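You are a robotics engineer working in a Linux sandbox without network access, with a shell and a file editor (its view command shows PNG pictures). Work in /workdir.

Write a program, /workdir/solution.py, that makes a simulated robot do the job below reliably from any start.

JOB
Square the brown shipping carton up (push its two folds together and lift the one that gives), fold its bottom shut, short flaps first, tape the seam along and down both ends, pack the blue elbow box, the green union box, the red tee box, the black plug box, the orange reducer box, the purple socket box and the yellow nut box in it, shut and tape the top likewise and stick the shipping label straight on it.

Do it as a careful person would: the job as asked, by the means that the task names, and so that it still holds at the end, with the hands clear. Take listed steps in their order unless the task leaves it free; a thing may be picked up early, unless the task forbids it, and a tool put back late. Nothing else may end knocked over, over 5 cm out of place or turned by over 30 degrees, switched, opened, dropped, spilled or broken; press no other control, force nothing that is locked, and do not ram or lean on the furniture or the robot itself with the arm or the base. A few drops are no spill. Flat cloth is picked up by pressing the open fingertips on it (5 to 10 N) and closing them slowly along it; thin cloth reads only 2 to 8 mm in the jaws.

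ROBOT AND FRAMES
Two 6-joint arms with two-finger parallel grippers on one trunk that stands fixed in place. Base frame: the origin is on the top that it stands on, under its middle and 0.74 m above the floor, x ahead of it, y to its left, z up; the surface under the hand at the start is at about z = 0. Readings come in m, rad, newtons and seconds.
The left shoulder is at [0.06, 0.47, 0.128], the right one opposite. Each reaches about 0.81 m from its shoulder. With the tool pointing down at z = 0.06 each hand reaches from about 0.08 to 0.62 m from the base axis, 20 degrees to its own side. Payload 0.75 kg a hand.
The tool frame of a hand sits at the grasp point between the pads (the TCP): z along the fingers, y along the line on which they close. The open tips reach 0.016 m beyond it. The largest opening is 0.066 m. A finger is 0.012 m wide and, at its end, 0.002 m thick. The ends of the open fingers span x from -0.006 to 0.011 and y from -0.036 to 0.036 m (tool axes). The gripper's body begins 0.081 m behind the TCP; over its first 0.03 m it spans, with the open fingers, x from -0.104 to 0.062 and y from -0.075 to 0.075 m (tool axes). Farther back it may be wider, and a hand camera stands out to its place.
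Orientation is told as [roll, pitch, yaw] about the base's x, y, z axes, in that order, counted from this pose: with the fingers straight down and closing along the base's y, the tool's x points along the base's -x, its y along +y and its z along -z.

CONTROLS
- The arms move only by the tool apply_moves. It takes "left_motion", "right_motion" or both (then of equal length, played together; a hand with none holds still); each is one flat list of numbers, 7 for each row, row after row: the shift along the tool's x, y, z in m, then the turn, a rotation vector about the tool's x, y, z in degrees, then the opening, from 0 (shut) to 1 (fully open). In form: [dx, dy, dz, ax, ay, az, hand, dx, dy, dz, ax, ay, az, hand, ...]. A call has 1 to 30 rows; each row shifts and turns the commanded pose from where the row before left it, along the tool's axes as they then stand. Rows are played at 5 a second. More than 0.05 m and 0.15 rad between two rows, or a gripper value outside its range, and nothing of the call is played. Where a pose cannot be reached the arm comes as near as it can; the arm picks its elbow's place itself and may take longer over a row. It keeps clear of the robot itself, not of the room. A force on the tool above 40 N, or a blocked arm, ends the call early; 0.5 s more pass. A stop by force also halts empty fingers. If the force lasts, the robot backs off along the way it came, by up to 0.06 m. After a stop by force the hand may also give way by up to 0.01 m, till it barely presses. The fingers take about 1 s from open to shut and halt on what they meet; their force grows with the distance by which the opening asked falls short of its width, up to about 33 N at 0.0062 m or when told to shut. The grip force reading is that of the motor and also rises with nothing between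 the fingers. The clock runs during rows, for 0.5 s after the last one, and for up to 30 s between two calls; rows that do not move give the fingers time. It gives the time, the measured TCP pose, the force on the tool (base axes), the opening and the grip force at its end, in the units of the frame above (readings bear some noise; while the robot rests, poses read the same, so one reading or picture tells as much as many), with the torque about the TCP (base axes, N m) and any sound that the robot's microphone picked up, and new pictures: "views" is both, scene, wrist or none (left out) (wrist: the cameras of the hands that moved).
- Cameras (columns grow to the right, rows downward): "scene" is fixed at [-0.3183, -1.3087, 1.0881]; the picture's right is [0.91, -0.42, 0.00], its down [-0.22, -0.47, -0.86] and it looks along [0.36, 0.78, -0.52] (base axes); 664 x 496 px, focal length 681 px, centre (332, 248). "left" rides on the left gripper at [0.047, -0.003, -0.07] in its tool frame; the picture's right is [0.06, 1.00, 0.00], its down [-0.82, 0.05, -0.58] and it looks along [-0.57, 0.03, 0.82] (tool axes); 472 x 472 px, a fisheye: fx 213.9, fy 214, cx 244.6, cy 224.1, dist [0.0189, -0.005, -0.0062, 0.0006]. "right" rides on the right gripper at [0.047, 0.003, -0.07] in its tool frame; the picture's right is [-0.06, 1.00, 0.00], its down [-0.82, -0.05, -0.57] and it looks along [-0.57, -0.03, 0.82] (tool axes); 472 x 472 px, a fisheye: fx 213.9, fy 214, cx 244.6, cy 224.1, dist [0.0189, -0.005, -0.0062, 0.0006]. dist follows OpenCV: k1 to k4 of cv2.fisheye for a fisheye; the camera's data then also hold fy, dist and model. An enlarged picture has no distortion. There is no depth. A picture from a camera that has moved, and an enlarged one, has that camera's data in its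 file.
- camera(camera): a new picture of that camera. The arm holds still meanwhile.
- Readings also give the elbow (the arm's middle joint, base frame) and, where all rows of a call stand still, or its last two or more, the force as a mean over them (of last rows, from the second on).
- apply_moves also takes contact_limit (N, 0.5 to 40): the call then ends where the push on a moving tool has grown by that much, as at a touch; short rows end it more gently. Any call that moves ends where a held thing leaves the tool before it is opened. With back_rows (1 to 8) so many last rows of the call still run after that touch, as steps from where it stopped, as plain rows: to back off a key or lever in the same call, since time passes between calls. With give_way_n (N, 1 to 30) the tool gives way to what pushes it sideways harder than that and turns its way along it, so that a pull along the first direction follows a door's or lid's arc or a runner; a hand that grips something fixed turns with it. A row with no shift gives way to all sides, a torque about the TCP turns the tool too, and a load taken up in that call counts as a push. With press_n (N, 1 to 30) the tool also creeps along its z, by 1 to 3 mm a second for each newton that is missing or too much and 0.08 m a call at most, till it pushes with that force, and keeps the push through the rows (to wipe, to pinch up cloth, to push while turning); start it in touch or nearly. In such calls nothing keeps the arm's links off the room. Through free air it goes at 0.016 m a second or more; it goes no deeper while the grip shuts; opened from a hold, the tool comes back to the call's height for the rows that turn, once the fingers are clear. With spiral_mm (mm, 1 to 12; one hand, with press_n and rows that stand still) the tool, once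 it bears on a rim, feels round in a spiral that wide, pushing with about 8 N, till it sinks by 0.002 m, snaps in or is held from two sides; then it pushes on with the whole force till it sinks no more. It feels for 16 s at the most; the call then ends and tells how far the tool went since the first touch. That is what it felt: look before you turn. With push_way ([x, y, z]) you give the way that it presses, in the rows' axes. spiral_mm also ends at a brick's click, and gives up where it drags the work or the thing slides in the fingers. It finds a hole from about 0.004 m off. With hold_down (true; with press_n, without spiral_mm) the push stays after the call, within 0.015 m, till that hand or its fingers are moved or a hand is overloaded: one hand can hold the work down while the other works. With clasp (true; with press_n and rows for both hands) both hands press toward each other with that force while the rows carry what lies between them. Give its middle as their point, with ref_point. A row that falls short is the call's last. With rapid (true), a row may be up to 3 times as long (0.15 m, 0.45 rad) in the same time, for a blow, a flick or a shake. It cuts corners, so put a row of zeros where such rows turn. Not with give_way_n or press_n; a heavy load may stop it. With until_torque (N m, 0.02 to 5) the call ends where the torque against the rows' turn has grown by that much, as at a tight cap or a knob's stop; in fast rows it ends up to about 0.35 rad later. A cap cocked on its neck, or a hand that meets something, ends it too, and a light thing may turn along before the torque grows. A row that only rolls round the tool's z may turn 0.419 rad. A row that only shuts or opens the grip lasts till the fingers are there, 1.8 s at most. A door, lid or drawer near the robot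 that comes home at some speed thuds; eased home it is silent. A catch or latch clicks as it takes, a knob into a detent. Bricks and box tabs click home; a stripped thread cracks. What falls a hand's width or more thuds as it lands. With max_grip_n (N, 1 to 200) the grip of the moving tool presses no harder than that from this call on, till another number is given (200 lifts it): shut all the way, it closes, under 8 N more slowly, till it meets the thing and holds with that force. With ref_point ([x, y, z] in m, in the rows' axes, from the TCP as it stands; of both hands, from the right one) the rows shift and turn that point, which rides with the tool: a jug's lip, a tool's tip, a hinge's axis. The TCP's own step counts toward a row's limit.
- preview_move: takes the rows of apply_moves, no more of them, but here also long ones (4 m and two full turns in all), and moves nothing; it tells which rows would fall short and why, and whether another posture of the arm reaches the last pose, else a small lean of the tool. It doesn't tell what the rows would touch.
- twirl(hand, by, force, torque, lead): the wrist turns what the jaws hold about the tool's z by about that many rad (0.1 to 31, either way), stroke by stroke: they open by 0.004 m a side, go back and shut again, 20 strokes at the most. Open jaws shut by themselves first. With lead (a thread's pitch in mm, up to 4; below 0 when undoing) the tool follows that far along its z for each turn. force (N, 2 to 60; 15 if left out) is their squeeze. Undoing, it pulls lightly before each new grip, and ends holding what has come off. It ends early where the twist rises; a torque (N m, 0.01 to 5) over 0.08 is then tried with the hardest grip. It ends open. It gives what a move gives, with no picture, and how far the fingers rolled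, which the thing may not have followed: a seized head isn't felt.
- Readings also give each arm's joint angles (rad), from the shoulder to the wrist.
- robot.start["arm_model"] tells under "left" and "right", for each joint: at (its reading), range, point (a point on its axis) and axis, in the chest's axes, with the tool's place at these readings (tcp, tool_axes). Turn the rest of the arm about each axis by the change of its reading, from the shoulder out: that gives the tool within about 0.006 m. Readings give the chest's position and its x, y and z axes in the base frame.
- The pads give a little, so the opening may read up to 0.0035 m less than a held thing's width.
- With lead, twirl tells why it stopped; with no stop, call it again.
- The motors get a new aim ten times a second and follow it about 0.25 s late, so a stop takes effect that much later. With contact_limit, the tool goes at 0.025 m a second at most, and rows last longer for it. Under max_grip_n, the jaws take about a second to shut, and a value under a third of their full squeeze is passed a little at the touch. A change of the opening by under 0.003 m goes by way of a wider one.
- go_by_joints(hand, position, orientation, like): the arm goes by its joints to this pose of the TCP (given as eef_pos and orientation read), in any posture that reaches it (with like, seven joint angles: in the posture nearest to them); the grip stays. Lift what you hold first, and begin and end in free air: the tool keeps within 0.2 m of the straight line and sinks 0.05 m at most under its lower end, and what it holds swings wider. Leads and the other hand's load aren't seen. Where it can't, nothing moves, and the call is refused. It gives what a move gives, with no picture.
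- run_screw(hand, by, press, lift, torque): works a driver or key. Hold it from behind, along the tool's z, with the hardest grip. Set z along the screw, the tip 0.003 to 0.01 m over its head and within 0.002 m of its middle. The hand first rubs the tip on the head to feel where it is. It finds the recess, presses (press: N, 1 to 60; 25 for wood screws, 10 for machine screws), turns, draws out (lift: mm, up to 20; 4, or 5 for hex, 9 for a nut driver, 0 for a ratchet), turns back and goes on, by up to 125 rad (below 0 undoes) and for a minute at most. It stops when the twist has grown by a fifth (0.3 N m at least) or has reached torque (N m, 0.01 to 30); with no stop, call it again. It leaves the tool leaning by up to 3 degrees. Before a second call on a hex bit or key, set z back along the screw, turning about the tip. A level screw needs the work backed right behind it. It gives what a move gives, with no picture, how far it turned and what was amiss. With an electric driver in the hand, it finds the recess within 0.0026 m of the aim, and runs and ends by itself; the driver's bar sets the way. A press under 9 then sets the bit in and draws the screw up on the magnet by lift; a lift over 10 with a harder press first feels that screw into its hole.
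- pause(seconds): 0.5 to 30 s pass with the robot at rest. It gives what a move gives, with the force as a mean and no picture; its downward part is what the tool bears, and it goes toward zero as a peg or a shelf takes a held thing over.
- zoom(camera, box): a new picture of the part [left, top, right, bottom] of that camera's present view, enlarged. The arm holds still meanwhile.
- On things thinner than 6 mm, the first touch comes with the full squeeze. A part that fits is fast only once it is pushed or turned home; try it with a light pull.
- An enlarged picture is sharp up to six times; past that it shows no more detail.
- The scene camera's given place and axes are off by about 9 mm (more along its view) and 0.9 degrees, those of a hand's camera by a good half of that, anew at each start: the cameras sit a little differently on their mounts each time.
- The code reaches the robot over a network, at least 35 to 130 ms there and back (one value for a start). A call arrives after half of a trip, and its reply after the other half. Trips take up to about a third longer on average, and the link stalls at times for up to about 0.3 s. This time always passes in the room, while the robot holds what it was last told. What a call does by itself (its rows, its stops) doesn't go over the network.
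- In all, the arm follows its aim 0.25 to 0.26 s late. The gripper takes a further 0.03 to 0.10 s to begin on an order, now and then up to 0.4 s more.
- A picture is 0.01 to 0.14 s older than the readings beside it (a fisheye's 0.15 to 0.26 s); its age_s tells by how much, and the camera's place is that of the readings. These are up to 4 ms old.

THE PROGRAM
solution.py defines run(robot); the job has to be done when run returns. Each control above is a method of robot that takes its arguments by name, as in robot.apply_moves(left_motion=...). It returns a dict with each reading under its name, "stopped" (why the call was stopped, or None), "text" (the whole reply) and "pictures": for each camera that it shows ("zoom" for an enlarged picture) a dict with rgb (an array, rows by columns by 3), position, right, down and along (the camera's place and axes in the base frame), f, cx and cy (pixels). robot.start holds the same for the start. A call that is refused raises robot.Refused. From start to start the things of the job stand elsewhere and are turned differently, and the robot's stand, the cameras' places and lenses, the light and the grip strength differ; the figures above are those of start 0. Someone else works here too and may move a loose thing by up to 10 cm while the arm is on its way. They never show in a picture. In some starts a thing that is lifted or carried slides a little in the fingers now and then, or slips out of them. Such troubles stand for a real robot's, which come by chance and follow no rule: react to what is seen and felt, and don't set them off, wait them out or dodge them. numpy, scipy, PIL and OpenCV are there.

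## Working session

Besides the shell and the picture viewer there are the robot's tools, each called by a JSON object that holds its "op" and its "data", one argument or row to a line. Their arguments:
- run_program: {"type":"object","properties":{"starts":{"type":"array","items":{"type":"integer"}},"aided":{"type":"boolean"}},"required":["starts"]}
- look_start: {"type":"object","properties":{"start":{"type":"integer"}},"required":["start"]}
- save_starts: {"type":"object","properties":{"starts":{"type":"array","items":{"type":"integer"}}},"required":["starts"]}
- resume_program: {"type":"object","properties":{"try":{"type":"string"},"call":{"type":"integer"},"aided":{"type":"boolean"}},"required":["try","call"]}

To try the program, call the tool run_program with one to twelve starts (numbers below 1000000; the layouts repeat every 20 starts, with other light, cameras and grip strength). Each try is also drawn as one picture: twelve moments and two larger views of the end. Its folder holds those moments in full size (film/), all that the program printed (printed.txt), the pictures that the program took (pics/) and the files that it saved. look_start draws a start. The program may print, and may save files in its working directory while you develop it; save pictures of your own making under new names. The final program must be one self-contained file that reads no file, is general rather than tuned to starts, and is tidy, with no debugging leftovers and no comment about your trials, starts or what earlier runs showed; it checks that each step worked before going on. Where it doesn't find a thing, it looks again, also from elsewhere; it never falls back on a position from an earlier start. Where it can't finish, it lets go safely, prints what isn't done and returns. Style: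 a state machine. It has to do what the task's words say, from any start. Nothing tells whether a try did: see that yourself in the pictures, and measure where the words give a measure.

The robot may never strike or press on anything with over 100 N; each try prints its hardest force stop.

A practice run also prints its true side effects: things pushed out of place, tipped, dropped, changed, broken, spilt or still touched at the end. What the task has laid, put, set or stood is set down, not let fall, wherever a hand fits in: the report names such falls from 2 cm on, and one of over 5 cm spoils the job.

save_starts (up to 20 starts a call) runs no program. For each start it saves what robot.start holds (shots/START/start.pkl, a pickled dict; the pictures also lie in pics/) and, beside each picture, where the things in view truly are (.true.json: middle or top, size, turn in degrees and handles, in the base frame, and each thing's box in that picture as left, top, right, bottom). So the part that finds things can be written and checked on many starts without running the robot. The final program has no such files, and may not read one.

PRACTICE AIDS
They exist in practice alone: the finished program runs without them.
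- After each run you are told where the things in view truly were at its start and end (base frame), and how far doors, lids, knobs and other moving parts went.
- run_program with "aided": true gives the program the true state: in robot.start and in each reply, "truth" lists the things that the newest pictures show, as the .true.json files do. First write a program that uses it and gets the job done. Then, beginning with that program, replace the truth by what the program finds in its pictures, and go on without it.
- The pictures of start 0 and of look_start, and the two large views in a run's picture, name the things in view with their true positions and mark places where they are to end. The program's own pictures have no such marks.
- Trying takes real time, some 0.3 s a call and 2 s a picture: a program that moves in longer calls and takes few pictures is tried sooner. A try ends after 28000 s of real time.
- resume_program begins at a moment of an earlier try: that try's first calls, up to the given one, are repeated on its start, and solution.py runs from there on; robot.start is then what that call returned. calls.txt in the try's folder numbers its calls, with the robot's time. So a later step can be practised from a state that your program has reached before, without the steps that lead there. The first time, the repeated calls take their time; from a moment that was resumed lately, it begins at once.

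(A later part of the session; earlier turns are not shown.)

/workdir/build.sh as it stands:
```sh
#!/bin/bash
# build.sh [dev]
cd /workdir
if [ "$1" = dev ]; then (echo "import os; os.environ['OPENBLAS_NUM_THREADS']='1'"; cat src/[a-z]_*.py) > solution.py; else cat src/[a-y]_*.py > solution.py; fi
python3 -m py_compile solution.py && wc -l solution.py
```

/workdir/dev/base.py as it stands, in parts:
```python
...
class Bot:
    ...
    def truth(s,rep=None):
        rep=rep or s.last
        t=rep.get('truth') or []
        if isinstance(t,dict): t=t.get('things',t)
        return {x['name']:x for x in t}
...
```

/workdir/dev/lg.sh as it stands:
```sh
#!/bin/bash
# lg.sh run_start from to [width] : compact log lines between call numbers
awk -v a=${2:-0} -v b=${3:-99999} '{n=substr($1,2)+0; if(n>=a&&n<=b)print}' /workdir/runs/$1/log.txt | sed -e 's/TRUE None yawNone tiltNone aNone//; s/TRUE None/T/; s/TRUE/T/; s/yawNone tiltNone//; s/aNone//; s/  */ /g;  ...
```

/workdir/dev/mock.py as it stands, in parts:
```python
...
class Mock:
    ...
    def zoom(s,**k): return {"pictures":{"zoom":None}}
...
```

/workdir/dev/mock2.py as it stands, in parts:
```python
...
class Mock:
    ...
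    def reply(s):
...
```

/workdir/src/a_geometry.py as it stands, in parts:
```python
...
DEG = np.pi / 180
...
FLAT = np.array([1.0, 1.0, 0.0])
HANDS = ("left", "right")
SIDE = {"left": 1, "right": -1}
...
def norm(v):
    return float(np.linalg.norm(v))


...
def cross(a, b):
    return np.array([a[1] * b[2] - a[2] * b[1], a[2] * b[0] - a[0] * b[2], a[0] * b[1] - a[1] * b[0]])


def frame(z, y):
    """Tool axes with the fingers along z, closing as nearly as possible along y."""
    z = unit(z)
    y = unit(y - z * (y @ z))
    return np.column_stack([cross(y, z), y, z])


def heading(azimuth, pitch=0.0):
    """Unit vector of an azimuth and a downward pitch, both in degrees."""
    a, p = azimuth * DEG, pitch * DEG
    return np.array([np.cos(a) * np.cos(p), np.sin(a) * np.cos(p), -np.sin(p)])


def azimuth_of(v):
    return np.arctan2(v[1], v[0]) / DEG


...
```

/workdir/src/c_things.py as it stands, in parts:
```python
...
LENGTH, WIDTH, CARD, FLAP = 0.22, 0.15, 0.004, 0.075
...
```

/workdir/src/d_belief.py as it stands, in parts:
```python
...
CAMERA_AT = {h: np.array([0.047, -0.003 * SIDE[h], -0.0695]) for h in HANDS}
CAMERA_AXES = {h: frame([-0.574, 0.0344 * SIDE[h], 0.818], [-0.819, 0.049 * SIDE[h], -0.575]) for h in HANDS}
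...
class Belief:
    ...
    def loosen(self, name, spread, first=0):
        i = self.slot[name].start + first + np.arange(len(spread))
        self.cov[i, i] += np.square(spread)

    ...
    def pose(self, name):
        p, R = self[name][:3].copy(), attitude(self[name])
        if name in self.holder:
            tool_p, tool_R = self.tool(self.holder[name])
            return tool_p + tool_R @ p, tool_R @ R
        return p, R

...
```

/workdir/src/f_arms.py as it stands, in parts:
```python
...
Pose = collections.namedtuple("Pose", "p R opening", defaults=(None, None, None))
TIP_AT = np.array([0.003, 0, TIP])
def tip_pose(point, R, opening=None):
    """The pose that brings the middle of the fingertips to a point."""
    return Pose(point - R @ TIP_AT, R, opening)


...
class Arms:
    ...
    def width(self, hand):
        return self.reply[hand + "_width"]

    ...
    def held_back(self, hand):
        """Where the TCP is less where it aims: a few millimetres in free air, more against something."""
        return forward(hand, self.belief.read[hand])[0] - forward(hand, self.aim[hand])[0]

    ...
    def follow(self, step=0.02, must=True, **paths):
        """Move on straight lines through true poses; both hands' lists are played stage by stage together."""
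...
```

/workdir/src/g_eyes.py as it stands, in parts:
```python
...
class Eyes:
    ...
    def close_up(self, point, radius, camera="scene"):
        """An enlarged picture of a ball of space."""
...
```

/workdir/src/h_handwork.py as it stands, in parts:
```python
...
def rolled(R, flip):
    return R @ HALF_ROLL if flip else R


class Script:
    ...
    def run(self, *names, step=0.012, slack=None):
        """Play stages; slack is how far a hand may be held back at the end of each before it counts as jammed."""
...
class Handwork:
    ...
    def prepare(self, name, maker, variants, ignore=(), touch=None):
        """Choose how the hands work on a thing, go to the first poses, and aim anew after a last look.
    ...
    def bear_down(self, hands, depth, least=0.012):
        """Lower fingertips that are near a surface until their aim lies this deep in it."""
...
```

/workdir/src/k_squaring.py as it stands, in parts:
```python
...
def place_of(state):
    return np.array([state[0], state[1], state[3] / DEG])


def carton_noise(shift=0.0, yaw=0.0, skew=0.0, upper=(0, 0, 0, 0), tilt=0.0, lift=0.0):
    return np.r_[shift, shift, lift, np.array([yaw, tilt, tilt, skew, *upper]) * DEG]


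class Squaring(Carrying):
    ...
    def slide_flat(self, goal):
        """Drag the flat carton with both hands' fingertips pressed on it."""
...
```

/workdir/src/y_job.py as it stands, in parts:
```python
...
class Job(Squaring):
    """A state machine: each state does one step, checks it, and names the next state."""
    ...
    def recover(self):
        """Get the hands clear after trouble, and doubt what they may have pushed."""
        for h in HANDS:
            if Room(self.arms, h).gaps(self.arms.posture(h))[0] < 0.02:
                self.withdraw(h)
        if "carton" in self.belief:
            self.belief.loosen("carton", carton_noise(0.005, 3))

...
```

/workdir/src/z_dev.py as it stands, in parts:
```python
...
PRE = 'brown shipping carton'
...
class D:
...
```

```bash
cd /workdir; cat > dev/extra.py <<'EOF'
def wall_angle():
    T=[(t['n'],180-t['now'] if 'back' in n else t['now']) for n,t in D.spy.truth.items() if n.endswith('wall')]
    return round(max(T)[1],1)
def exp_maker(job,hand,flip,mode,pitch,g,bench=0):
    state=job.belief['carton']; u=heading(state[3]/DEG)
    fold=state[:3]*FLAT-SIDE[hand]*(LENGTH+WIDTH)/2*u+bench*Z; v=u*SIDE[hand]
    R=rolled(frame(heading(azimuth_of(v),pitch),u if mode=='y' else cross(Z,u)),flip)
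    at=lambda s,z:tip_pose(fold+s*v+z*Z,R,g)
    job.at=getattr(job,'at',{}); job.at[hand]=at
    gap=-0.008 if mode=='y' else -0.012
    if hand=='left': return {'hover':[at(gap-0.004,0.07)],'down':[at(gap,0.02),at(gap,0.002 if mode=='y' else 0.003)]}
    return {'hover':[at(-0.025,0.07)],'down':[at(-0.025,0.02),at(-0.025,0.001 if mode=='y' else 0.003)],'x':[at(0.03,0.04)]}
def do_square(job):
    arms=job.arms; rng=np.random.default_rng(D.start); out=open('exp.txt','w'); home=place_of(job.belief['carton']); shots=0
    def state(tag):
        u=heading(job.belief['carton'][3]/DEG); c=D.spy.truth[PRE]; F=lambda h:np.array(arms.reply[h+'_contact_force'])
        print('    ',tag,'a%.1f t%.1f'%(wall_angle(),c['tilt']),'R lag %d %d F %d %d'%(arms.held_back('right')@u*1000,arms.held_back('right')[2]*1000,F('right')@u,F('right')[2]),'L lag %d %d F %d %d'%(arms.held_back('left')@u*1000,arms.held_back('left')[2]*1000,F('left')@u,F('left')[2]),'w%.1f'%(arms.width('right')*1000),file=out,flush=True)
        return F('right')@u,norm(F('right'))
    def shot(h,tag):
        p=arms.pose(h); im=job.robot.zoom(camera=h,box=[185,165,305,285])['pictures']['zoom']['rgb']; cv2.imwrite('looks/z%03d_%s_%s.jpg'%(D.spy.n,h[0],tag),im[...,::-1]); job.eyes.close_up(job.belief.pose('carton')[0],0.24)
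    for L,Rm in ((('x',64,0.0),('y',52,0.0)),(('y',51,0.003),('x',60,0.0)),(('y',51,0.003),('y',52,0.0)),(('x',64,0.0),('x',60,0.0))):
            try:
                if norm(place_of(job.belief['carton'])[:2]-home[:2])>0.025: job.slide_flat(home)
                var={'left':[(0,f,*L) for f in (False,True)],'right':[(0,f,*Rm) for f in (False,True)]}
                sc=job.prepare('carton',lambda h,*v:exp_maker(job,h,*v),var); sc.run('down'); job.bear_down(HANDS,0.002)
                bench={h:(arms.pose(h).p+arms.pose(h).R@TIP_AT+arms.held_back(h))[2] for h in HANDS}
                exp_maker(job,'right',*sc.variants['right'],bench['right']); at=job.at['right']
                for H in ((0.006,0.003,0.0085) if Rm[0]=='y' else (0.003,0.001,0.005)):
                    print(L,Rm,sc.variants['left'][0],sc.variants['right'][0],'H',H,file=out)
                    arms.follow(step=0.006,right=[at(-0.025,H+0.003),at(-0.025,H)]); state('free'); a0=wall_angle()
                    s=0.012; arms.follow(step=0.005,right=[at(s,H)]); f,n=state('s12'); z=H
                    if shots<4 and H in (0.006,0.003): shots+=1; shot('left','push'); shot('right','push')
                    while n<26 and s<0.05 and wall_angle()<a0+1.5:
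                        ds=np.clip((28-n)/1500,0.004,0.012); s+=ds; z+=0.25*ds; arms.follow(step=0.005,right=[at(s,z)]); f,n=state('s%d'%(s*1000))
                    for dz in (0.008,0.016,0.028):
                        if wall_angle()>a0+4: break
                        arms.follow(step=0.005,right=[at(s+0.1*dz,z+dz)]); state('z%d'%(dz*1000))
                    arms.follow(step=0.008,right=[at(0.008,H+0.01),at(0,H+0.002),at(-0.025,H+0.002)])
            except Trouble as t: print(L,Rm,'T',str(t)[:100],file=out,flush=True); job.recover()
            else: arms.follow(**{h:[Pose(arms.pose(h).p+0.06*Z)] for h in HANDS}); job.belief.loosen('carton',carton_noise(0.008,2))
    job.at=None
    return 'done'
Job.do_square=do_square
EOF
./build.sh dev; python3 - <<'EOF'
import sys; sys.path.insert(0,'/workdir/dev')
exec(open('/workdir/dev/head.py').read())
for h in HANDS:
    d=CAMERA_AXES[h].T@(TIP_AT-CAMERA_AT[h]); print(d, np.arctan2(np.hypot(*d[:2]),d[2])*214*d[:2]/np.hypot(*d[:2])+[244.6,224.1])
EOF
cat dev/head.py; grep -n "CAMERA_AXES" src/*.py | head -3
```

```text
2393 solution.py
[ 0.    -0.013  0.095] [245.406 194.887]
[-0.    -0.013  0.095] [243.794 194.887]
import sys,os,glob,json,pickle
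os.environ['OPENBLAS_NUM_THREADS']='1'
for _f in sorted(glob.glob('/workdir/src/[a-z]_*.py')): exec(compile(open(_f).read(),_f,'exec'))
def replay(run,n):
    """belief, views, truth of a saved look"""
    bd,vs,a,k,(tum,uns,dou),truth=pickle.load(open(f'/workdir/runs/{run}/looks/{n:03d}.pkl','rb'))
    b=Belief(); b.__dict__.update(bd); views=[View(unpack(p),c,b,balls,w) for c,p,balls,w in vs]
    e=Eyes.__new__(Eyes); e.belief=b; e.tumbled,e.unsure,e.doubts=tum,uns,dou; return e,views,truth,k
def looks(run): return sorted(int(os.path.basename(f)[:3]) for f in glob.glob(f'/workdir/runs/{run}/looks/*.pkl'))
def sheet(ims,cols,path='/workdir/tmp/m1.png'):
    h=max(i.shape[0] for i in ims); w=max(i.shape[1] for i in ims); out=np.zeros((h*((len(ims)+cols-1)//cols),w*cols,3),'u1')
    for k,i in enumerate(ims): out[k//cols*h:k//cols*h+i.shape[0],k%cols*w:k%cols*w+i.shape[1]]=i
    cv2.imwrite(path,out[...,::-1])
def crop(v,P,r=0.07,n=160,text=''):
    u=v.pixels(np.array(P,float)); s=v.focal[0]*r/norm(P-v.p); g=np.stack(np.meshgrid(np.linspace(-s,s,n),np.linspace(-s,s,n)),-1)+u
    im=np.ascontiguousarray(np.clip(v.sample(g)*205,0,255).astype('u1')); cv2.putText(im,text,(2,12),0,0.45,(255,255,0),1); return im
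src/d_belief.py:8:CAMERA_AXES = {h: frame([-0.574, 0.0344 * SIDE[h], 0.818], [-0.819, 0.049 * SIDE[h], -0.575]) for h in HANDS}
src/f_arms.py:151:        R = frame(picture["along"], np.array(picture["down"], float)) @ CAMERA_AXES[hand].T
src/z_dev.py:164:            if c != 'scene': v.in_tool = CAMERA_AXES[c]
```

```bash
cd /workdir; sed -i 's/box=\[185,165,305,285\]/box=[200,150,290,240]/' dev/extra.py; ./build.sh dev
```

```text
2393 solution.py
```

{"op": "run_program", "data": {
  "starts": [7,9,1],
  "aided": true
}}

```text
start 7: the program ran to its end; ended at 356 s after 270 calls; force stops 0; side effects: none; picture: runs/061_start7/film.png
truly, at the start (base frame, m): brown shipping carton middle [0.316, 0.112, 0.002], turned -82.0 degrees; blue elbow box middle [0.144, 0.215, 0.018], turned -134.0 degrees; brown shipping carton inside top [0.272, 0.105, 0.079], turned -82.0 degrees; green union box middle [0.438, 0.267, 0.018], turned -160.0 degrees; red tee box middle [0.499, 0.354, 0.018], turned 154.0 degrees; black plug box middle [0.404, 0.491, 0.018], turned 49.0 degrees; orange reducer box middle [0.1, 0.298, 0.018], turned -158.0 degrees; purple socket box middle [0.275, 0.377, 0.018], turned 20.0 degrees; yellow nut box middle [0.305, 0.284, 0.018], turned -18.0 degrees; shipping label middle [0.214, -0.229, 0.075], turned -85.0 degrees; red tape gun middle [0.377, -0.402, 0.029], turned 4.0 degrees; label feeder middle [0.24, -0.227, 0.038], turned -85.0 degrees; brown shipping carton left wall middle [0.312, 0.146, 0.008], turned to 2.0 degrees (shut 90.0, open 0.0); brown shipping carton left bottom flap middle [0.228, 0.135, 0.008], turned to 0.0 degrees (shut 90.0, open 0.0); brown shipping carton left top flap middle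 [0.396, 0.158, 0.008], turned to 0.0 degrees (shut 90.0, open 0.0); brown shipping carton front bottom flap middle [0.229, 0.099, 0.002], turned to 0.0 degrees (shut 90.0, open 0.0)
truly, at the end (base frame, m): brown shipping carton middle [0.262, 0.17, 0.002], turned -70.0 degrees; blue elbow box middle [0.071, 0.206, 0.018], turned 179.0 degrees; brown shipping carton inside top [0.22, 0.155, 0.079], turned -70.0 degrees; green union box middle [0.444, 0.282, 0.018], turned 150.0 degrees; red tee box middle [0.499, 0.354, 0.018], turned 154.0 degrees; black plug box middle [0.404, 0.491, 0.018], turned 49.0 degrees; orange reducer box middle [0.1, 0.298, 0.018], turned -158.0 degrees; purple socket box middle [0.275, 0.377, 0.018], turned 20.0 degrees; yellow nut box middle [0.372, 0.34, 0.018], turned 0.0 degrees; shipping label middle [0.214, -0.229, 0.075], turned -85.0 degrees; brown shipping carton left wall middle [0.25, 0.203, 0.008], turned to 2.0 degrees (shut 90.0, open 0.0); brown shipping carton left top flap middle [0.331, 0.231, 0.008], turned to 0.0 degrees (shut 90.0, open 0.0); brown shipping carton right wall middle [0.324, -0.005, 0.004], turned to 2.0 degrees (shut 90.0, open 0.0); brown shipping carton left bottom flap middle [0.17, 0.174, 0.008], turned to 0.0 degrees (shut 90.0, open 0.0); brown shipping carton right top flap middle [0.404, 0.024, 0.004], turned to -0.0 degrees (shut 90.0, open 0.0); brown shipping carton front top flap middle [0.346, 0.199, 0.002], turned to 0.1 degrees (shut 90.0, open 0.0)
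truly, parts that move: brown shipping carton left wall turns from 90 (shut) to 0 (open) degrees: 2 at the start, 2 to 9.5 on the way, 2 at the end; brown shipping carton left bottom flap turns from 90 (shut) to 0 (open) degrees: 0 at the start, 0 to 0 on the way, 0 at the end; brown shipping carton left top flap turns from 90 (shut) to 0 (open) degrees: 0 at the start, 0 to 0 on the way, 0 at the end; brown shipping carton front bottom flap turns from 90 (shut) to 0 (open) degrees: 0 at the start, 0 to 0.1 on the way, 0.1 at the end; brown shipping carton front top flap turns from 90 (shut) to 0 (open) degrees: 0 at the start, 0 to 0.1 on the way, 0.1 at the end; brown shipping carton back wall turns from 90 (shut) to 0 (open) degrees: 178 at the start, 170.5 to 178 on the way, 178 at the end; brown shipping carton back top flap turns from 90 (shut) to 0 (open) degrees: 0 at the start, 0 to 0.1 on the way, 0.1 at the end; brown shipping carton right wall turns from 90 (shut) to 0 (open) degrees: 2 at the start, 2 to 9.5 on the way, 2 at the end

start 9: the program ran to its end; ended at 278 s after 174 calls; force stops 0; side effects: none; picture: runs/061_start9/film.png
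truly, at the start (base frame, m): brown shipping carton middle [0.369, 0.089, 0.002], turned -98.0 degrees; blue elbow box middle [0.298, 0.318, 0.018], turned 89.0 degrees; brown shipping carton inside top [0.324, 0.095, 0.079], turned -98.0 degrees; green union box middle [0.243, 0.453, 0.018], turned -90.0 degrees; red tee box middle [0.523, 0.339, 0.018], turned -179.0 degrees; black plug box middle [0.377, 0.307, 0.018], turned -127.0 degrees; orange reducer box middle [0.45, 0.423, 0.018], turned -51.0 degrees; purple socket box middle [0.125, 0.21, 0.018], turned 145.0 degrees; yellow nut box middle [0.174, 0.36, 0.018], turned -12.0 degrees; shipping label middle [0.255, -0.223, 0.075], turned -104.0 degrees; red tape gun middle [0.357, -0.44, 0.029], turned -7.0 degrees; label feeder middle [0.28, -0.229, 0.038], turned -104.0 degrees; brown shipping carton left bottom flap middle [0.289, 0.136, 0.008], turned to 0.0 degrees (shut 90.0, open 0.0); orange t-shirt middle [0.23, -0.793, 0.026]; brown shipping carton left wall middle [0.373, 0.124, 0.008], turned to 2.0 degrees (shut 90.0, open 0.0); brown shipping carton right top flap middle [0.426, -0.106, 0.004], turned to -0.0 degrees (shut 90.0, open 0.0)
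truly, at the end (base frame, m): brown shipping carton middle [0.305, 0.236, 0.002], turned -80.0 degrees; blue elbow box middle [0.359, 0.415, 0.018], turned 60.0 degrees; brown shipping carton inside top [0.261, 0.229, 0.079], turned -80.0 degrees; green union box middle [0.316, 0.488, 0.018], turned -60.0 degrees; red tee box middle [0.523, 0.339, 0.018], turned -179.0 degrees; black plug box middle [0.402, 0.506, 0.018], turned 180.0 degrees; orange reducer box middle [0.45, 0.423, 0.018], turned -51.0 degrees; purple socket box middle [0.125, 0.21, 0.018], turned 145.0 degrees; yellow nut box middle [0.029, 0.21, 0.018], turned 120.0 degrees; shipping label middle [0.255, -0.223, 0.075], turned -104.0 degrees; brown shipping carton left wall middle [0.299, 0.271, 0.008], turned to 2.0 degrees (shut 90.0, open 0.0); brown shipping carton right wall middle [0.338, 0.054, 0.004], turned to 2.0 degrees (shut 90.0, open 0.0); brown shipping carton left top flap middle [0.383, 0.286, 0.008], turned to 0.0 degrees (shut 90.0, open 0.0); brown shipping carton left bottom flap middle [0.216, 0.256, 0.008], turned to 0.0 degrees (shut 90.0, open 0.0); brown shipping carton back wall middle [0.332, 0.089, 0.011], turned to 178.0 degrees (shut 90.0, open 0.0); brown shipping carton right bottom flap middle [0.254, 0.039, 0.004], turned to -0.0 degrees (shut 90.0, open 0.0)
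truly, parts that move: brown shipping carton left bottom flap turns from 90 (shut) to 0 (open) degrees: 0 at the start, 0 to 0 on the way, 0 at the end; brown shipping carton left wall turns from 90 (shut) to 0 (open) degrees: 2 at the start, 2 to 6.9 on the way, 2 at the end; brown shipping carton right top flap turns from 90 (shut) to 0 (open) degrees: -0 at the start, -0 to -0 on the way, -0 at the end; brown shipping carton left top flap turns from 90 (shut) to 0 (open) degrees: 0 at the start, 0 to 0 on the way, 0 at the end; brown shipping carton front bottom flap turns from 90 (shut) to 0 (open) degrees: 0 at the start, 0 to 0.1 on the way, 0.1 at the end; brown shipping carton front top flap turns from 90 (shut) to 0 (open) degrees: 0 at the start, 0 to 0 on the way, 0 at the end; brown shipping carton back bottom flap turns from 90 (shut) to 0 (open) degrees: 0 at the start, 0 to 0 on the way, 0 at the end; brown shipping carton back wall turns from 90 (shut) to 0 (open) degrees: 178 at the start, 173.1 to 178 on the way, 178 at the end

start 1: the program ran to its end; ended at 189 s after 94 calls; force stops 4, the hardest at 62 N; side effects: none; picture: runs/061_start1/film.png
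truly, at the start (base frame, m): brown shipping carton middle [0.18, 0.066, 0.002], turned -86.0 degrees; blue elbow box middle [0.288, 0.231, 0.018], turned 93.0 degrees; brown shipping carton inside top [0.135, 0.062, 0.079], turned -86.0 degrees; green union box middle [0.455, 0.255, 0.018], turned 0.0 degrees; red tee box middle [0.179, 0.283, 0.018], turned -67.0 degrees; black plug box middle [0.384, 0.334, 0.018], turned 122.0 degrees; orange reducer box middle [0.074, 0.299, 0.018], turned -124.0 degrees; purple socket box middle [0.064, 0.202, 0.018], turned 83.0 degrees; yellow nut box middle [0.294, 0.379, 0.018], turned 58.0 degrees; shipping label middle [0.297, -0.29, 0.075], turned -74.0 degrees; brown shipping carton back top flap middle [0.28, -0.077, 0.011], turned to 0.0 degrees (shut 90.0, open 0.0); brown shipping carton front top flap middle [0.268, 0.072, 0.002], turned to 0.0 degrees (shut 90.0, open 0.0); brown shipping carton left top flap middle [0.262, 0.107, 0.008], turned to 0.0 degrees (shut 90.0, open 0.0); brown shipping carton back wall middle [0.191, -0.084, 0.011], turned to 178.0 degrees (shut 90.0, open 0.0); brown shipping carton left wall middle [0.177, 0.101, 0.008], turned to 2.0 degrees (shut 90.0, open 0.0); carton leaflet middle [0.547, -0.044, 0.133], turned -93.0 degrees
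truly, at the end (base frame, m): brown shipping carton middle [0.18, 0.066, 0.002], turned -86.0 degrees; blue elbow box middle [0.288, 0.231, 0.018], turned 93.0 degrees; brown shipping carton inside top [0.135, 0.062, 0.079], turned -86.0 degrees; green union box middle [0.455, 0.255, 0.018], turned 0.0 degrees; red tee box middle [0.179, 0.283, 0.018], turned -67.0 degrees; black plug box middle [0.385, 0.334, 0.018], turned 122.0 degrees; orange reducer box middle [0.074, 0.299, 0.018], turned -124.0 degrees; purple socket box middle [0.064, 0.202, 0.018], turned 83.0 degrees; yellow nut box middle [0.292, 0.387, 0.018], turned 90.0 degrees; shipping label middle [0.297, -0.29, 0.075], turned -74.0 degrees; red tape gun middle [0.347, -0.464, 0.029], turned -4.0 degrees; brown shipping carton left top flap middle [0.262, 0.107, 0.008], turned to 0.0 degrees (shut 90.0, open 0.0); brown shipping carton left wall middle [0.177, 0.101, 0.008], turned to 2.0 degrees (shut 90.0, open 0.0); label feeder middle [0.322, -0.283, 0.038], turned -74.0 degrees; brown shipping carton front top flap middle [0.268, 0.072, 0.002], turned to 0.0 degrees (shut 90.0, open 0.0); brown shipping carton left bottom flap middle [0.093, 0.094, 0.008], turned to 0.0 degrees (shut 90.0, open 0.0)
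truly, parts that move: brown shipping carton back top flap turns from 90 (shut) to 0 (open) degrees: 0 at the start, 0 to 0 on the way, 0 at the end; brown shipping carton front top flap turns from 90 (shut) to 0 (open) degrees: 0 at the start, 0 to 0 on the way, 0 at the end; brown shipping carton left top flap turns from 90 (shut) to 0 (open) degrees: 0 at the start, 0 to 0 on the way, 0 at the end; brown shipping carton back wall turns from 90 (shut) to 0 (open) degrees: 178 at the start, 178 to 178 on the way, 178 at the end; brown shipping carton left wall turns from 90 (shut) to 0 (open) degrees: 2 at the start, 2 to 2 on the way, 2 at the end; brown shipping carton right top flap turns from 90 (shut) to 0 (open) degrees: -0 at the start, -0 to -0 on the way, -0 at the end; brown shipping carton right wall turns from 90 (shut) to 0 (open) degrees: 2 at the start, 2 to 2 on the way, 2 at the end; brown shipping carton left bottom flap turns from 90 (shut) to 0 (open) degrees: 0 at the start, 0 to 0 on the way, 0 at the end
make_room: a move was stopped: stopped in row 5 (left hand): the force on the tool passed its limit at 47 N (the readings are from after the stop); the commanded pose is now the measured one
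make_room: a move was stopped: stopped in row 6 (left hand): the force on the tool passed its limit at 48 N (the readings are from after the stop); the commanded pose is now the measured one
make_room: a move was stopped: stopped in row 6 (left hand): the force on the tool passed its limit at 62 N (the readings are from after the stop); the commanded pose is now the measured one
make_room: a move was stopped: stopped in row 6 (left hand): the force on the tool passed its limit at 48 N (the readings are from after the stop); the commanded pose is now the measured one
Not done: make_room
```

```bash
cd /workdir; cat runs/061_start7/exp.txt; echo; cat runs/061_start9/exp.txt; dev/lg.sh 061_start1 44 70 200
```

```text
('x', 64, 0.0) ('y', 52, 0.0) False True H 0.006
     free a2.0 t0.0 R lag 1 0 F 1 3 L lag 0 0 F -7 18 w0.2
     s12 a2.0 t0.0 R lag 5 -1 F 9 3 L lag 0 1 F -4 13 w0.2
     s20 a2.0 t0.0 R lag 13 -3 F 13 2 L lag 0 0 F -6 14 w0.2
     s27 a2.0 t0.0 R lag 19 -4 F 19 2 L lag -1 0 F -9 16 w0.2
     s31 a2.0 t0.0 R lag 23 -4 F 22 3 L lag -1 0 F -11 18 w0.2
     z8 a4.9 t0.0 R lag 23 -4 F 18 -8 L lag -1 0 F -9 17 w0.2
     z16 a8.3 t0.0 R lag 23 -3 F 17 -7 L lag -1 0 F -8 16 w0.2
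('x', 64, 0.0) ('y', 52, 0.0) False True H 0.003
     free a2.0 t0.0 R lag 0 0 F 0 4 L lag -1 0 F -4 10 w0.2
     s12 a2.0 t0.0 R lag 4 -1 F 7 2 L lag -1 0 F -5 10 w0.2
     s20 a2.0 t0.0 R lag 13 -3 F 14 3 L lag -1 0 F -7 14 w0.2
     s26 a2.0 t0.0 R lag 18 -4 F 17 3 L lag -1 0 F -9 16 w0.2
     s30 a2.0 t0.0 R lag 21 -5 F 21 2 L lag -1 0 F -10 17 w0.2
     s34 a2.0 t0.0 R lag 25 -6 F 22 2 L lag -1 0 F -11 18 w0.2
     z8 a2.0 t1.0 R lag 26 -5 F 21 -7 L lag -1 0 F -14 19 w0.2
     z16 a2.0 t2.0 R lag 26 -6 F 20 -8 L lag -1 0 F -12 18 w0.2
     z28 a2.0 t4.0 R lag 27 -4 F 19 -6 L lag -1 0 F -11 17 w0.2
('x', 64, 0.0) ('y', 52, 0.0) False True H 0.0085
     free a2.0 t0.0 R lag 2 -1 F 2 3 L lag -1 1 F -7 14 w0.2
     s12 a2.0 t0.0 R lag 4 0 F 8 2 L lag -1 1 F -5 11 w0.2
     s20 a2.0 t0.0 R lag 12 -3 F 14 3 L lag -1 1 F -9 14 w0.2
     s26 a2.0 t0.0 R lag 18 -5 F 18 2 L lag -1 0 F -10 16 w0.2
     s30 a2.0 t0.0 R lag 22 -6 F 22 2 L lag -1 0 F -11 17 w0.2
     s34 a2.0 t0.0 R lag 26 -7 F 24 2 L lag -1 0 F -13 18 w0.2
     z8 a5.6 t0.0 R lag 26 -5 F 20 -8 L lag -1 0 F -12 18 w0.2
     z16 a9.5 t0.0 R lag 26 -3 F 19 -7 L lag -1 0 F -10 17 w0.2
('y', 51, 0.003) ('x', 60, 0.0) True True H 0.003
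     free a2.0 t0.0 R lag -1 0 F 1 5 L lag 0 1 F -5 11 w0.2
     s12 a2.0 t0.0 R lag 11 -3 F 14 2 L lag 0 1 F -7 12 w0.2
     s18 a2.0 t0.0 R lag 17 -4 F 18 2 L lag 0 1 F -6 13 w0.2
     s22 a2.0 t0.0 R lag 21 -4 F 21 2 L lag 0 1 F -8 13 w0.2
     s26 a2.0 t0.0 R lag 24 -5 F 23 1 L lag 0 1 F -8 14 w0.2
     z8 a4.7 t0.0 R lag 25 -4 F 18 -7 L lag 0 1 F -8 14 w0.2
     z16 a8.3 t0.0 R lag 24 -3 F 19 -7 L lag 0 1 F -10 13 w0.2
('y', 51, 0.003) ('x', 60, 0.0) True True H 0.001
     free a2.0 t0.0 R lag 0 0 F 0 5 L lag 0 1 F -6 11 w0.2
     s12 a2.0 t0.0 R lag 11 0 F 13 4 L lag 0 1 F -7 12 w0.2
     s18 a2.0 t0.0 R lag 17 -2 F 18 3 L lag 0 1 F -11 12 w0.2
     s22 a2.0 t0.0 R lag 20 -3 F 21 3 L lag 0 1 F -8 12 w0.2
     s26 a2.0 t0.0 R lag 24 -4 F 24 2 L lag 0 1 F -10 12 w0.2
     z8 a3.6 t0.0 R lag 25 -5 F 18 -7 L lag 0 1 F -9 12 w0.2
     z16 a7.3 t0.0 R lag 24 -3 F 19 -6 L lag 0 1 F -10 13 w0.2
('y', 51, 0.003) ('x', 60, 0.0) True True H 0.005
     free a2.0 t0.0 R lag 1 0 F 0 3 L lag 0 1 F -7 11 w0.2
     s12 a2.0 t0.0 R lag 10 -1 F 13 3 L lag 0 1 F -8 12 w0.2
     s18 a2.0 t0.0 R lag 16 -3 F 18 2 L lag 0 1 F -11 11 w0.2
     s22 a2.2 t0.0 R lag 20 -4 F 19 1 L lag 0 1 F -9 12 w0.2
     s26 a2.2 t0.0 R lag 24 -5 F 23 1 L lag 0 1 F -11 12 w0.2
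     z8 a5.8 t0.0 R lag 24 -3 F 17 -8 L lag 0 1 F -10 12 w0.2
     z16 a9.5 t0.0 R lag 23 -2 F 17 -6 L lag 0 1 F -10 12 w0.2
('y', 51, 0.003) ('y', 52, 0.0) True True H 0.006
     free a2.0 t0.0 R lag 0 0 F 0 4 L lag 0 1 F -9 17 w0.2
     s12 a2.0 t0.0 R lag 7 1 F 11 4 L lag 0 1 F -10 16 w0.2
     s19 a2.0 t0.0 R lag 13 0 F 15 5 L lag 0 1 F -9 16 w0.2
     s23 a2.0 t0.0 R lag 18 -1 F 20 4 L lag 0 1 F -10 17 w0.2
     s27 a2.0 t0.0 R lag 22 -2 F 21 5 L lag 0 1 F -10 16 w0.2
     z8 a4.4 t0.0 R lag 22 -4 F 16 -8 L lag 0 1 F -11 16 w0.2
     z16 a8.1 t0.0 R lag 21 -2 F 16 -6 L lag 0 1 F -11 16 w0.2
('y', 51, 0.003) ('y', 52, 0.0) True True H 0.003
     free a2.0 t0.0 R lag 0 0 F 0 4 L lag 0 1 F -10 15 w0.2
     s12 a2.0 t0.0 R lag 6 0 F 10 2 L lag 0 1 F -10 15 w0.2
     s20 a2.0 t0.0 R lag 14 -2 F 16 3 L lag 0 1 F -12 16 w0.2
     s25 a2.0 t0.0 R lag 19 -3 F 20 2 L lag 0 1 F -10 16 w0.2
     s29 a2.0 t0.0 R lag 23 -5 F 22 3 L lag 0 1 F -10 14 w0.2
     z8 a2.0 t1.0 R lag 23 -4 F 16 -7 L lag 0 1 F -12 15 w0.2
     z16 a2.0 t2.0 R lag 24 -4 F 18 -8 L lag 0 1 F -12 15 w0.2
     z28 a2.0 t5.0 R lag 24 -2 F 18 -7 L lag 0 1 F -14 15 w0.2
('y', 51, 0.003) ('y', 52, 0.0) True True H 0.0085
     free a2.0 t0.0 R lag 1 2 F 0 4 L lag 0 1 F -11 15 w0.2
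     s12 a2.0 t0.0 R lag 7 0 F 10 2 L lag 0 1 F -13 15 w0.2
     s19 a2.0 t0.0 R lag 14 -2 F 16 3 L lag 0 1 F -13 15 w0.2
     s24 a2.0 t0.0 R lag 18 -2 F 19 3 L lag 0 1 F -13 16 w0.2
     s28 a2.0 t0.0 R lag 22 -3 F 21 3 L lag 0 1 F -14 17 w0.2
     s32 a2.0 t0.0 R lag 26 -4 F 24 3 L lag 0 1 F -13 17 w0.2
     z8 a5.4 t0.0 R lag 26 -3 F 20 -7 L lag 0 1 F -14 16 w0.2
     z16 a9.3 t0.0 R lag 26 -1 F 19 -6 L lag 0 1 F -13 14 w0.2
('x', 64, 0.0) ('x', 60, 0.0) False True H 0.003
     free a2.0 t0.0 R lag -2 1 F 0 5 L lag -1 2 F -13 21 w0.2
     s12 a2.0 t0.0 R lag 8 0 F 14 2 L lag -1 2 F -10 15 w0.2
     s18 a2.0 t0.0 R lag 14 -2 F 17 3 L lag -1 2 F -12 17 w0.2
     s22 a2.0 t0.0 R lag 18 -3 F 19 1 L lag -1 2 F -13 18 w0.2
     s26 a2.0 t0.0 R lag 22 -4 F 24 1 L lag -1 1 F -17 22 w0.2
     z8 a4.8 t0.0 R lag 22 -5 F 17 -8 L lag -1 2 F -16 22 w0.2
     z16 a9.0 t0.0 R lag 22 -2 F 18 -8 L lag -1 2 F -17 22 w0.2
('x', 64, 0.0) ('x', 60, 0.0) False True H 0.001
     free a2.0 t0.0 R lag 0 1 F 0 4 L lag 0 2 F -7 12 w0.2
     s12 a2.0 t0.0 R lag 9 0 F 14 3 L lag 0 2 F -8 14 w0.2
     s18 a2.0 t0.0 R lag 15 0 F 18 4 L lag 0 2 F -10 16 w0.2
     s22 a2.0 t0.0 R lag 19 -1 F 22 4 L lag 0 2 F -12 18 w0.2
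     s26 a2.0 t0.0 R lag 23 -2 F 23 1 L lag 0 2 F -13 20 w0.2
     z8 a4.6 t0.0 R lag 23 -4 F 18 -7 L lag -1 2 F -13 19 w0.2
     z16 a8.2 t0.0 R lag 23 -2 F 17 -6 L lag -1 2 F -12 19 w0.2
('x', 64, 0.0) ('x', 60, 0.0) False True H 0.005
     free a2.0 t0.0 R lag 0 2 F 0 4 L lag 0 2 F -5 12 w0.2
     s12 a2.0 t0.0 R lag 7 2 F 12 5 L lag 0 2 F -8 13 w0.2
     s18 a2.0 t0.0 R lag 11 2 F 13 4 L lag 0 2 F -8 14 w0.2
     s25 a2.0 t0.0 R lag 14 2 F 17 6 L lag 0 2 F -8 16 w0.2
     s30 a2.0 t0.0 R lag 1 2 F 6 1 L lag 0 2 F -4 12 w0.2
     s39 a2.0 t0.0 R lag 0 1 F 6 1 L lag 0 2 F -5 10 w0.2
     s47 a2.0 t0.0 R lag 0 1 F 6 1 L lag 0 2 F -5 11 w0.2
     s56 a2.0 t0.0 R lag 0 2 F 6 0 L lag 0 2 F -5 11 w0.2
     z8 a2.0 t0.0 R lag 0 2 F 0 -7 L lag 0 2 F -4 11 w0.2
     z16 a2.0 t0.0 R lag 0 2 F 0 -6 L lag 0 2 F -4 11 w0.2
     z28 a2.0 t0.0 R lag 0 2 F 0 -6 L lag 0 2 F -3 10 w0.2

('x', 64, 0.0) ('y', 52, 0.0) True True H 0.006
     free a2.0 t0.0 R lag 0 -1 F 1 4 L lag 0 3 F -6 21 w0.0
     s12 a2.0 t0.0 R lag 7 -3 F 16 3 L lag 0 3 F -6 18 w0.0
     s17 a2.0 t0.0 R lag 12 -4 F 20 4 L lag -1 3 F -8 18 w0.0
     s21 a2.0 t0.0 R lag 14 -7 F 20 2 L lag -1 3 F -10 19 w0.0
     s25 a2.0 t0.0 R lag 18 -8 F 22 1 L lag -2 2 F -11 21 w0.0
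     s29 a2.0 t0.0 R lag 21 -9 F 26 1 L lag -3 2 F -14 22 w0.0
     z8 a2.0 t1.0 R lag 20 -13 F 18 -8 L lag -4 3 F -16 22 w0.0
     z16 a2.0 t2.0 R lag 21 -11 F 19 -9 L lag -4 3 F -16 21 w0.0
     z28 a2.0 t4.0 R lag 22 -8 F 19 -7 L lag -4 3 F -14 21 w0.0
('x', 64, 0.0) ('y', 52, 0.0) True True H 0.003
     free a2.0 t0.0 R lag 0 -2 F 1 5 L lag 0 3 F -3 15 w0.0
     s12 a2.0 t0.0 R lag 6 -1 F 16 6 L lag 0 3 F -5 16 w0.0
     s16 a2.0 t0.0 R lag 10 -2 F 19 4 L lag 0 3 F -6 17 w0.0
     s20 a2.0 t0.0 R lag 13 -3 F 23 4 L lag -1 2 F -8 20 w0.0
     z8 a2.0 t0.0 R lag 14 -8 F 12 -8 L lag -1 2 F -8 18 w0.0
     z16 a2.0 t2.0 R lag 14 -5 F 10 -8 L lag -2 3 F -9 18 w0.0
     z28 a2.0 t4.0 R lag 15 -6 F 13 -8 L lag -2 3 F -8 17 w0.0
('x', 64, 0.0) ('y', 52, 0.0) True True H 0.0085
     free a2.0 t0.0 R lag 0 0 F 0 3 L lag 0 3 F -1 13 w0.0
     s12 a2.0 t0.0 R lag 7 -1 F 16 4 L lag 0 2 F -3 16 w0.0
     s16 a2.0 t0.0 R lag 12 -3 F 18 4 L lag -1 2 F -7 17 w0.0
     s20 a2.0 t0.0 R lag 15 -4 F 23 4 L lag -1 2 F -7 18 w0.0
     z8 a3.6 t0.0 R lag 15 -7 F 13 -8 L lag -2 2 F -10 20 w0.0
     z16 a6.9 t0.0 R lag 15 -7 F 13 -8 L lag -2 3 F -9 19 w0.0
('y', 51, 0.003) ('x', 60, 0.0) T the right arm has no way to do this
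('y', 51, 0.003) ('y', 52, 0.0) T the right arm has no way to do this
('x', 64, 0.0) ('x', 60, 0.0) T the right arm has no way to do this
#45 t112 look r 0.4s car 27/27 UNSURE ['gun']
#47 t114 found gun [360 -441 29] [-3. 0. 0.]
#47 t114 found feeder [336 -257 37] [-75. 0. 0.]
#47 t114 found leaflet [470 -9 0] [-4. -0. 30.]
#47 t114 found blue [314 273 18] [91. 0. -0.]
#47 t114 found green [481 292 18] [169. -0. 0.]
#47 t114 found red [204 330 18] [297. -0. 0.]
#47 t114 found black [413 378 18] [126. 0. -0.]
#47 t114 look s 2.0s car 58/59 gun 64/88[17,27,0] blu 13/17[25,36,0] gre 14/18[25,32,0] red 14/20[25,38,0] bla 14/20[28,36,0] ora 3/9 yel 8/16 
#48 t114 go l 0.84 q[0.2 -0.8 2.3 -0.2 1.5 1.1]
#50 t119 go l 0.97 q[-0.2 -0.2 1.9 -0. 1.2 0. ]
#52 t121 go l 0.88 q[-1. -0.1 1.7 -0. 1.5 0. ]
#54 t124 found purple [66 201 18] [82. -0. 0.]
#54 t124 found feeder [318 -285 37] [-73. 0. -0.]
#54 t124 found leaflet [447 -40 0] [-4. -0. 30.]
#54 t124 found blue [290 227 18] [92. -0. 0.]
#54 t124 found green [460 250 18] [-0. 0. 0.]
#54 t124 found red [182 281 18] [113. 0. -0.]
#54 t124 found black [389 330 18] [122. -0. -0.]
#54 t124 look l 1.4s car 84/84 UNSURE ['gun']
#54 t124 ===== make_room cpu 16 pics 23 real 242
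#54 t124 go l 0.75 [-1, 0, 0.07] q[-0.4 -0.2 2.2 -0. 1.1 1.8]
#57 t132 found blue [313 267 18] [91. 0. 0.]
#57 t132 found red [206 322 18] [112. 0. 0.]
#57 t132 found black [412 370 18] [123. 0. -0.]
#57 t132 look ls 1.8s blu 58/77[27,40,0] gre 16/38 red 62/83[29,44,0] bla 58/92[30,40,0] pur 11/18 yel 61/91 UNSURE ['carton', 'gun', 'orange']
#58 t136 down l[-1 0 0] w66 
#60 t139 lift l[0 -1 0] w41 
#61 t139 found black [389 330 18] [122. -0. 0.]
#61 t139 look l 0.4s car 45/51 pur 2/8 yel 54/59[,3,-3,0] UNSURE ['gun', 'orange']
#61 t139 go l 0.99 [[0.3, 0.38, 90.0], 0] q[-0.3 -0.3 2.2 -0. 1.2 1.2]
#63 t142 look l 0.4s car 34/43 gun 3/10[13,29,0] blu 0/8[27,40,0] ora 5/9 yel 54/58[,2,-3,0] UNSURE ['gun', 'orange', 'red']
#64 t144 down l[0 -1 -1] w41 
#65 t145 open l[0 -1 -2] w54 
#66 t147 leave l[1 0 2] w54 
#67 t147 look l 0.4s car 40/49 gun 2/9[13,29,0] bla 8/15 ora 4/8 UNSURE ['blue', 'gun', 'orange', 'red']
#67 t147 go l 0.53 [-1, 0, 0.07] q[-0.4 0.1 1.9 -0. 1.2 0.6]
```

```bash
cd /workdir; dev/lg.sh 061_start1 0 45 220; cat src/i_survey.py
```

```text
#0 t0 ===== survey cpu 1 pics 0 real 0
#5 t7 found carton [214 -26 7] [-87. 90. 0.]
#5 t7 found gun [379 -528 29] [-3. 0. 0.]
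#5 t7 found feeder [335 -309 36] [-75. 0. 0.]
#5 t7 found leaflet [466 -68 0] [-4. 0. 30.]
#5 t7 found blue [296 188 18] [138. 0. 0.]
#5 t7 found green [485 239 18] [-12. -0. -0.]
#5 t7 found black [500 453 18] [106. 0. 0.]
#5 t7 found yellow [368 425 18] [58. 0. 0.]
#5 t7 go l 0.97 q[-1.2 0.3 1.3 -0. 1.6 0. ]
#7 t12 look l 0.2s car 103/103 gun 28/35[29,-9,0] lea 6/9 blu 8/13 
#10 t20 look l 0.2s car 93/93 gun 6/9[16,-9,0] blu 11/20 bla 0/12[,96,155,0] 
#10 t20 found red [186 283 18] [115. 0. -0.]
#12 t27 look l 0.1s car 94/97 gun 11/23[15,-9,0] red 11/15[26,7,0] 
#15 t40 look l 0.1s car 87/87 gun 7/14[15,-8,0] fee 6/10 blu 6/11 red 3/9[27,7,0] 
#17 t46 look l 0.1s car 106/106 gun 14/23[14,-8,0] 
#19 t51 look l 0.1s car 92/96 gun 14/24[15,-7,0] red 10/11[28,9,0] 
#19 t51 go l 0.67 q[-1.4 -0.2 2.1 0. 1.5 0. ]
#21 t56 found red [189 285 18] [115. -0. -0.]
#21 t56 look l 0.5s car 80/92 gun 9/17[17,-7,0] blu 8/9[12,1,0] gre 10/12[13,2,0] 
#21 t56 found orange [86 300 18] [57. 0. 0.]
#21 t56 wall [0.665 0.585]
#21 t56 go l 0.89 q[-0.5 -0.3 1.9 0. 1.7 0. ]
#23 t59 found yellow [306 384 18] [58. -0. -0.]
#23 t59 look l 0.4s car 34/39 blu 13/13[12,2,0] gre 15/15[14,3,0] red 12/19 yel 23/24[12,3,0] 
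#23 t59 wall [0.665 0.588]
#23 t59 go l 0.89 q[-0.3 -0.3 2. -0. 1.2 0. ]
#25 t62 found black [396 336 18] [122. -0. -0.]
#25 t62 look l 0.4s car 29/33 blu 21/23[12,2,0] gre 17/17[14,3,0] bla 20/27[12,4,0] yel 24/24[12,3,0] 
#25 t62 wall [0.665 0.588]
#26 t64 go r 0.97 q[1.2 0.1 1.4 -0. 1.6 0. ]
#28 t66 look r 0.2s car 77/85 yel 8/12 
#31 t76 look r 0.1s car 74/83 red 8/12 
#33 t82 look r 0.1s car 75/86 red 8/12 ora 4/9 
#36 t90 look r 0.1s car 48/59 red 9/13 ora 3/9 
#38 t96 look r 0.1s car 91/92 yel 8/12 
#40 t101 look r 0.1s car 58/70 gre 8/12 red 9/14 bla 6/9 
#40 t101 go r 0.94 q[0.6 -0.6 2.1 -0. 1.6 0.1]
#43 t109 look r 0.1s car 36/38 
#43 t109 go r 0.99 q[0.4 0. 1.5 -0. 1.6 0. ]
#45 t112 look r 0.4s car 27/27 UNSURE ['gun']
# ---------------------------------------------------------------- the first look round

WANTED = ("carton", "gun", "feeder", "leaflet", *BOXES)


class Surveying(Handwork):
    """Finds all the things, and learns the arms' reading errors by viewing them from varied postures."""

    def find_missing(self, view):
        for name in WANTED:
            if name not in self.belief or name in self.eyes.unsure:
                self.eyes.seek(name, [view])

    def take_stock(self, camera):
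        view = self.eyes.look(camera)
        if "carton" not in self.belief:
            self.eyes.seek("carton", [view])
        over_bench = camera in HANDS and self.belief.tool(camera)[1][2, 2] < -0.85
        if "carton" in self.belief:
            self.eyes.study([view], fingers=over_bench)
        self.find_missing(view)
        return view

    def find_side_wall(self, view):
        """The left elbow may swing out as far as the foot of the wall, where the bright bench ends."""
        across = np.arange(0.5, 0.76, 0.002)
        pixels = view.pixels(np.array([[(x, y, 0) for y in across] for x in np.linspace(0.2, 0.6, 11)]))
        bright = view.sample(pixels).mean(axis=2) > 0.55
        ends = [np.flatnonzero(row[:-12] & ~np.convolve(row, np.ones(12), "valid")[1:].astype(bool) & shown[12:])
                for row, shown in zip(bright, view.shows(pixels))]
        feet = np.array([across[end[0]] for end in ends if len(end)])
        if len(feet) >= 6 and (np.abs(feet - np.median(feet)) < 0.008).sum() >= 6:
            self.arms.walls[1] = np.median(feet) - 0.002

    def varied_postures(self, hand, target, count):
        """Postures that all show a point and differ as much as possible, in a short order."""
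        rng, bearing = self.arms.rng, azimuth_of(target - SHOULDER[hand])
        options = [(0, [vantage(target + rng.uniform(-0.06, 0.06, 3) * FLAT, bearing + rng.uniform(-80, 80),
                                rng.uniform(32, 80), rng.uniform(0.24, 0.32), rng.uniform(-150, 150))]) for _ in range(150)]
        usable = [c.start for c in self.arms.rate(hand, options, Room(self.arms, hand)) if c.score > 0.85]
        picked = [self.arms.posture(hand)]
        weights = np.array([2.5, 2.5, 2, 0.8, 1.3, 0.5])
        for _ in range(min(count, len(usable))):
            picked.append(max(usable, key=lambda q: min(norm(weights * (q - other)) for other in picked)))
        tours = ([picked[0], *order, picked[0]] for order in itertools.permutations(picked[1:]))
        return min(tours, key=lambda tour: np.abs(np.diff(tour, axis=0)).max(axis=1).sum())[1:-1]

    def survey(self):
        arms, belief, eyes = self.arms, self.belief, self.eyes
        for camera in ("scene", *HANDS):
            eyes.view(camera, self.robot.start["pictures"][camera])
        arms.keep_out = [fixture((0.4, 0, 0), (0.7, 1.4, 0.2)), fixture((0.58, 0.03, 0.15), (0.2, 0.6, 0.3))]
        self.open_to(dict.fromkeys(HANDS, FULL_OPENING))
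        self.rest(*HANDS)
        self.find_missing(eyes.close_up(BENCH_MIDDLE, 0.45))
        for hand in HANDS:
            for attempt in range(4):
                middle = belief["carton"][:3] * FLAT if "carton" in belief else BENCH_MIDDLE
                self.face(middle + 0.06 * SIDE[hand] * Y, [hand], attempt, pitch=75)
                self.take_stock(hand)
                if "carton" in belief and "carton" not in eyes.unsure:
                    break
            else:
                raise Trouble("the carton is not to be seen")
            for q in self.varied_postures(hand, belief["carton"][:3] * FLAT, 5):
                try:
                    arms.travel(**{hand: q})
                except NoPath:
                    continue
                self.take_stock(hand)
            for x, y in ((0.1, 0.26), (0.25, 0.36), (0.44, 0.33))[hand == "right":]:
                self.face(np.array([x, y * SIDE[hand], 0]), [hand], pitch=75)
                view = self.take_stock(hand)
                if hand == "left":
                    self.find_side_wall(view)
            self.rest(hand)
        eyes.study([eyes.close_up(BENCH_MIDDLE, 0.4)])
        for name in WANTED:
            if name not in belief and not self.search(name) and name != "leaflet":
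                raise Trouble(f"the {name} is not to be seen")
        arms.keep_out = [] if "leaflet" in belief else arms.keep_out[1:]
```

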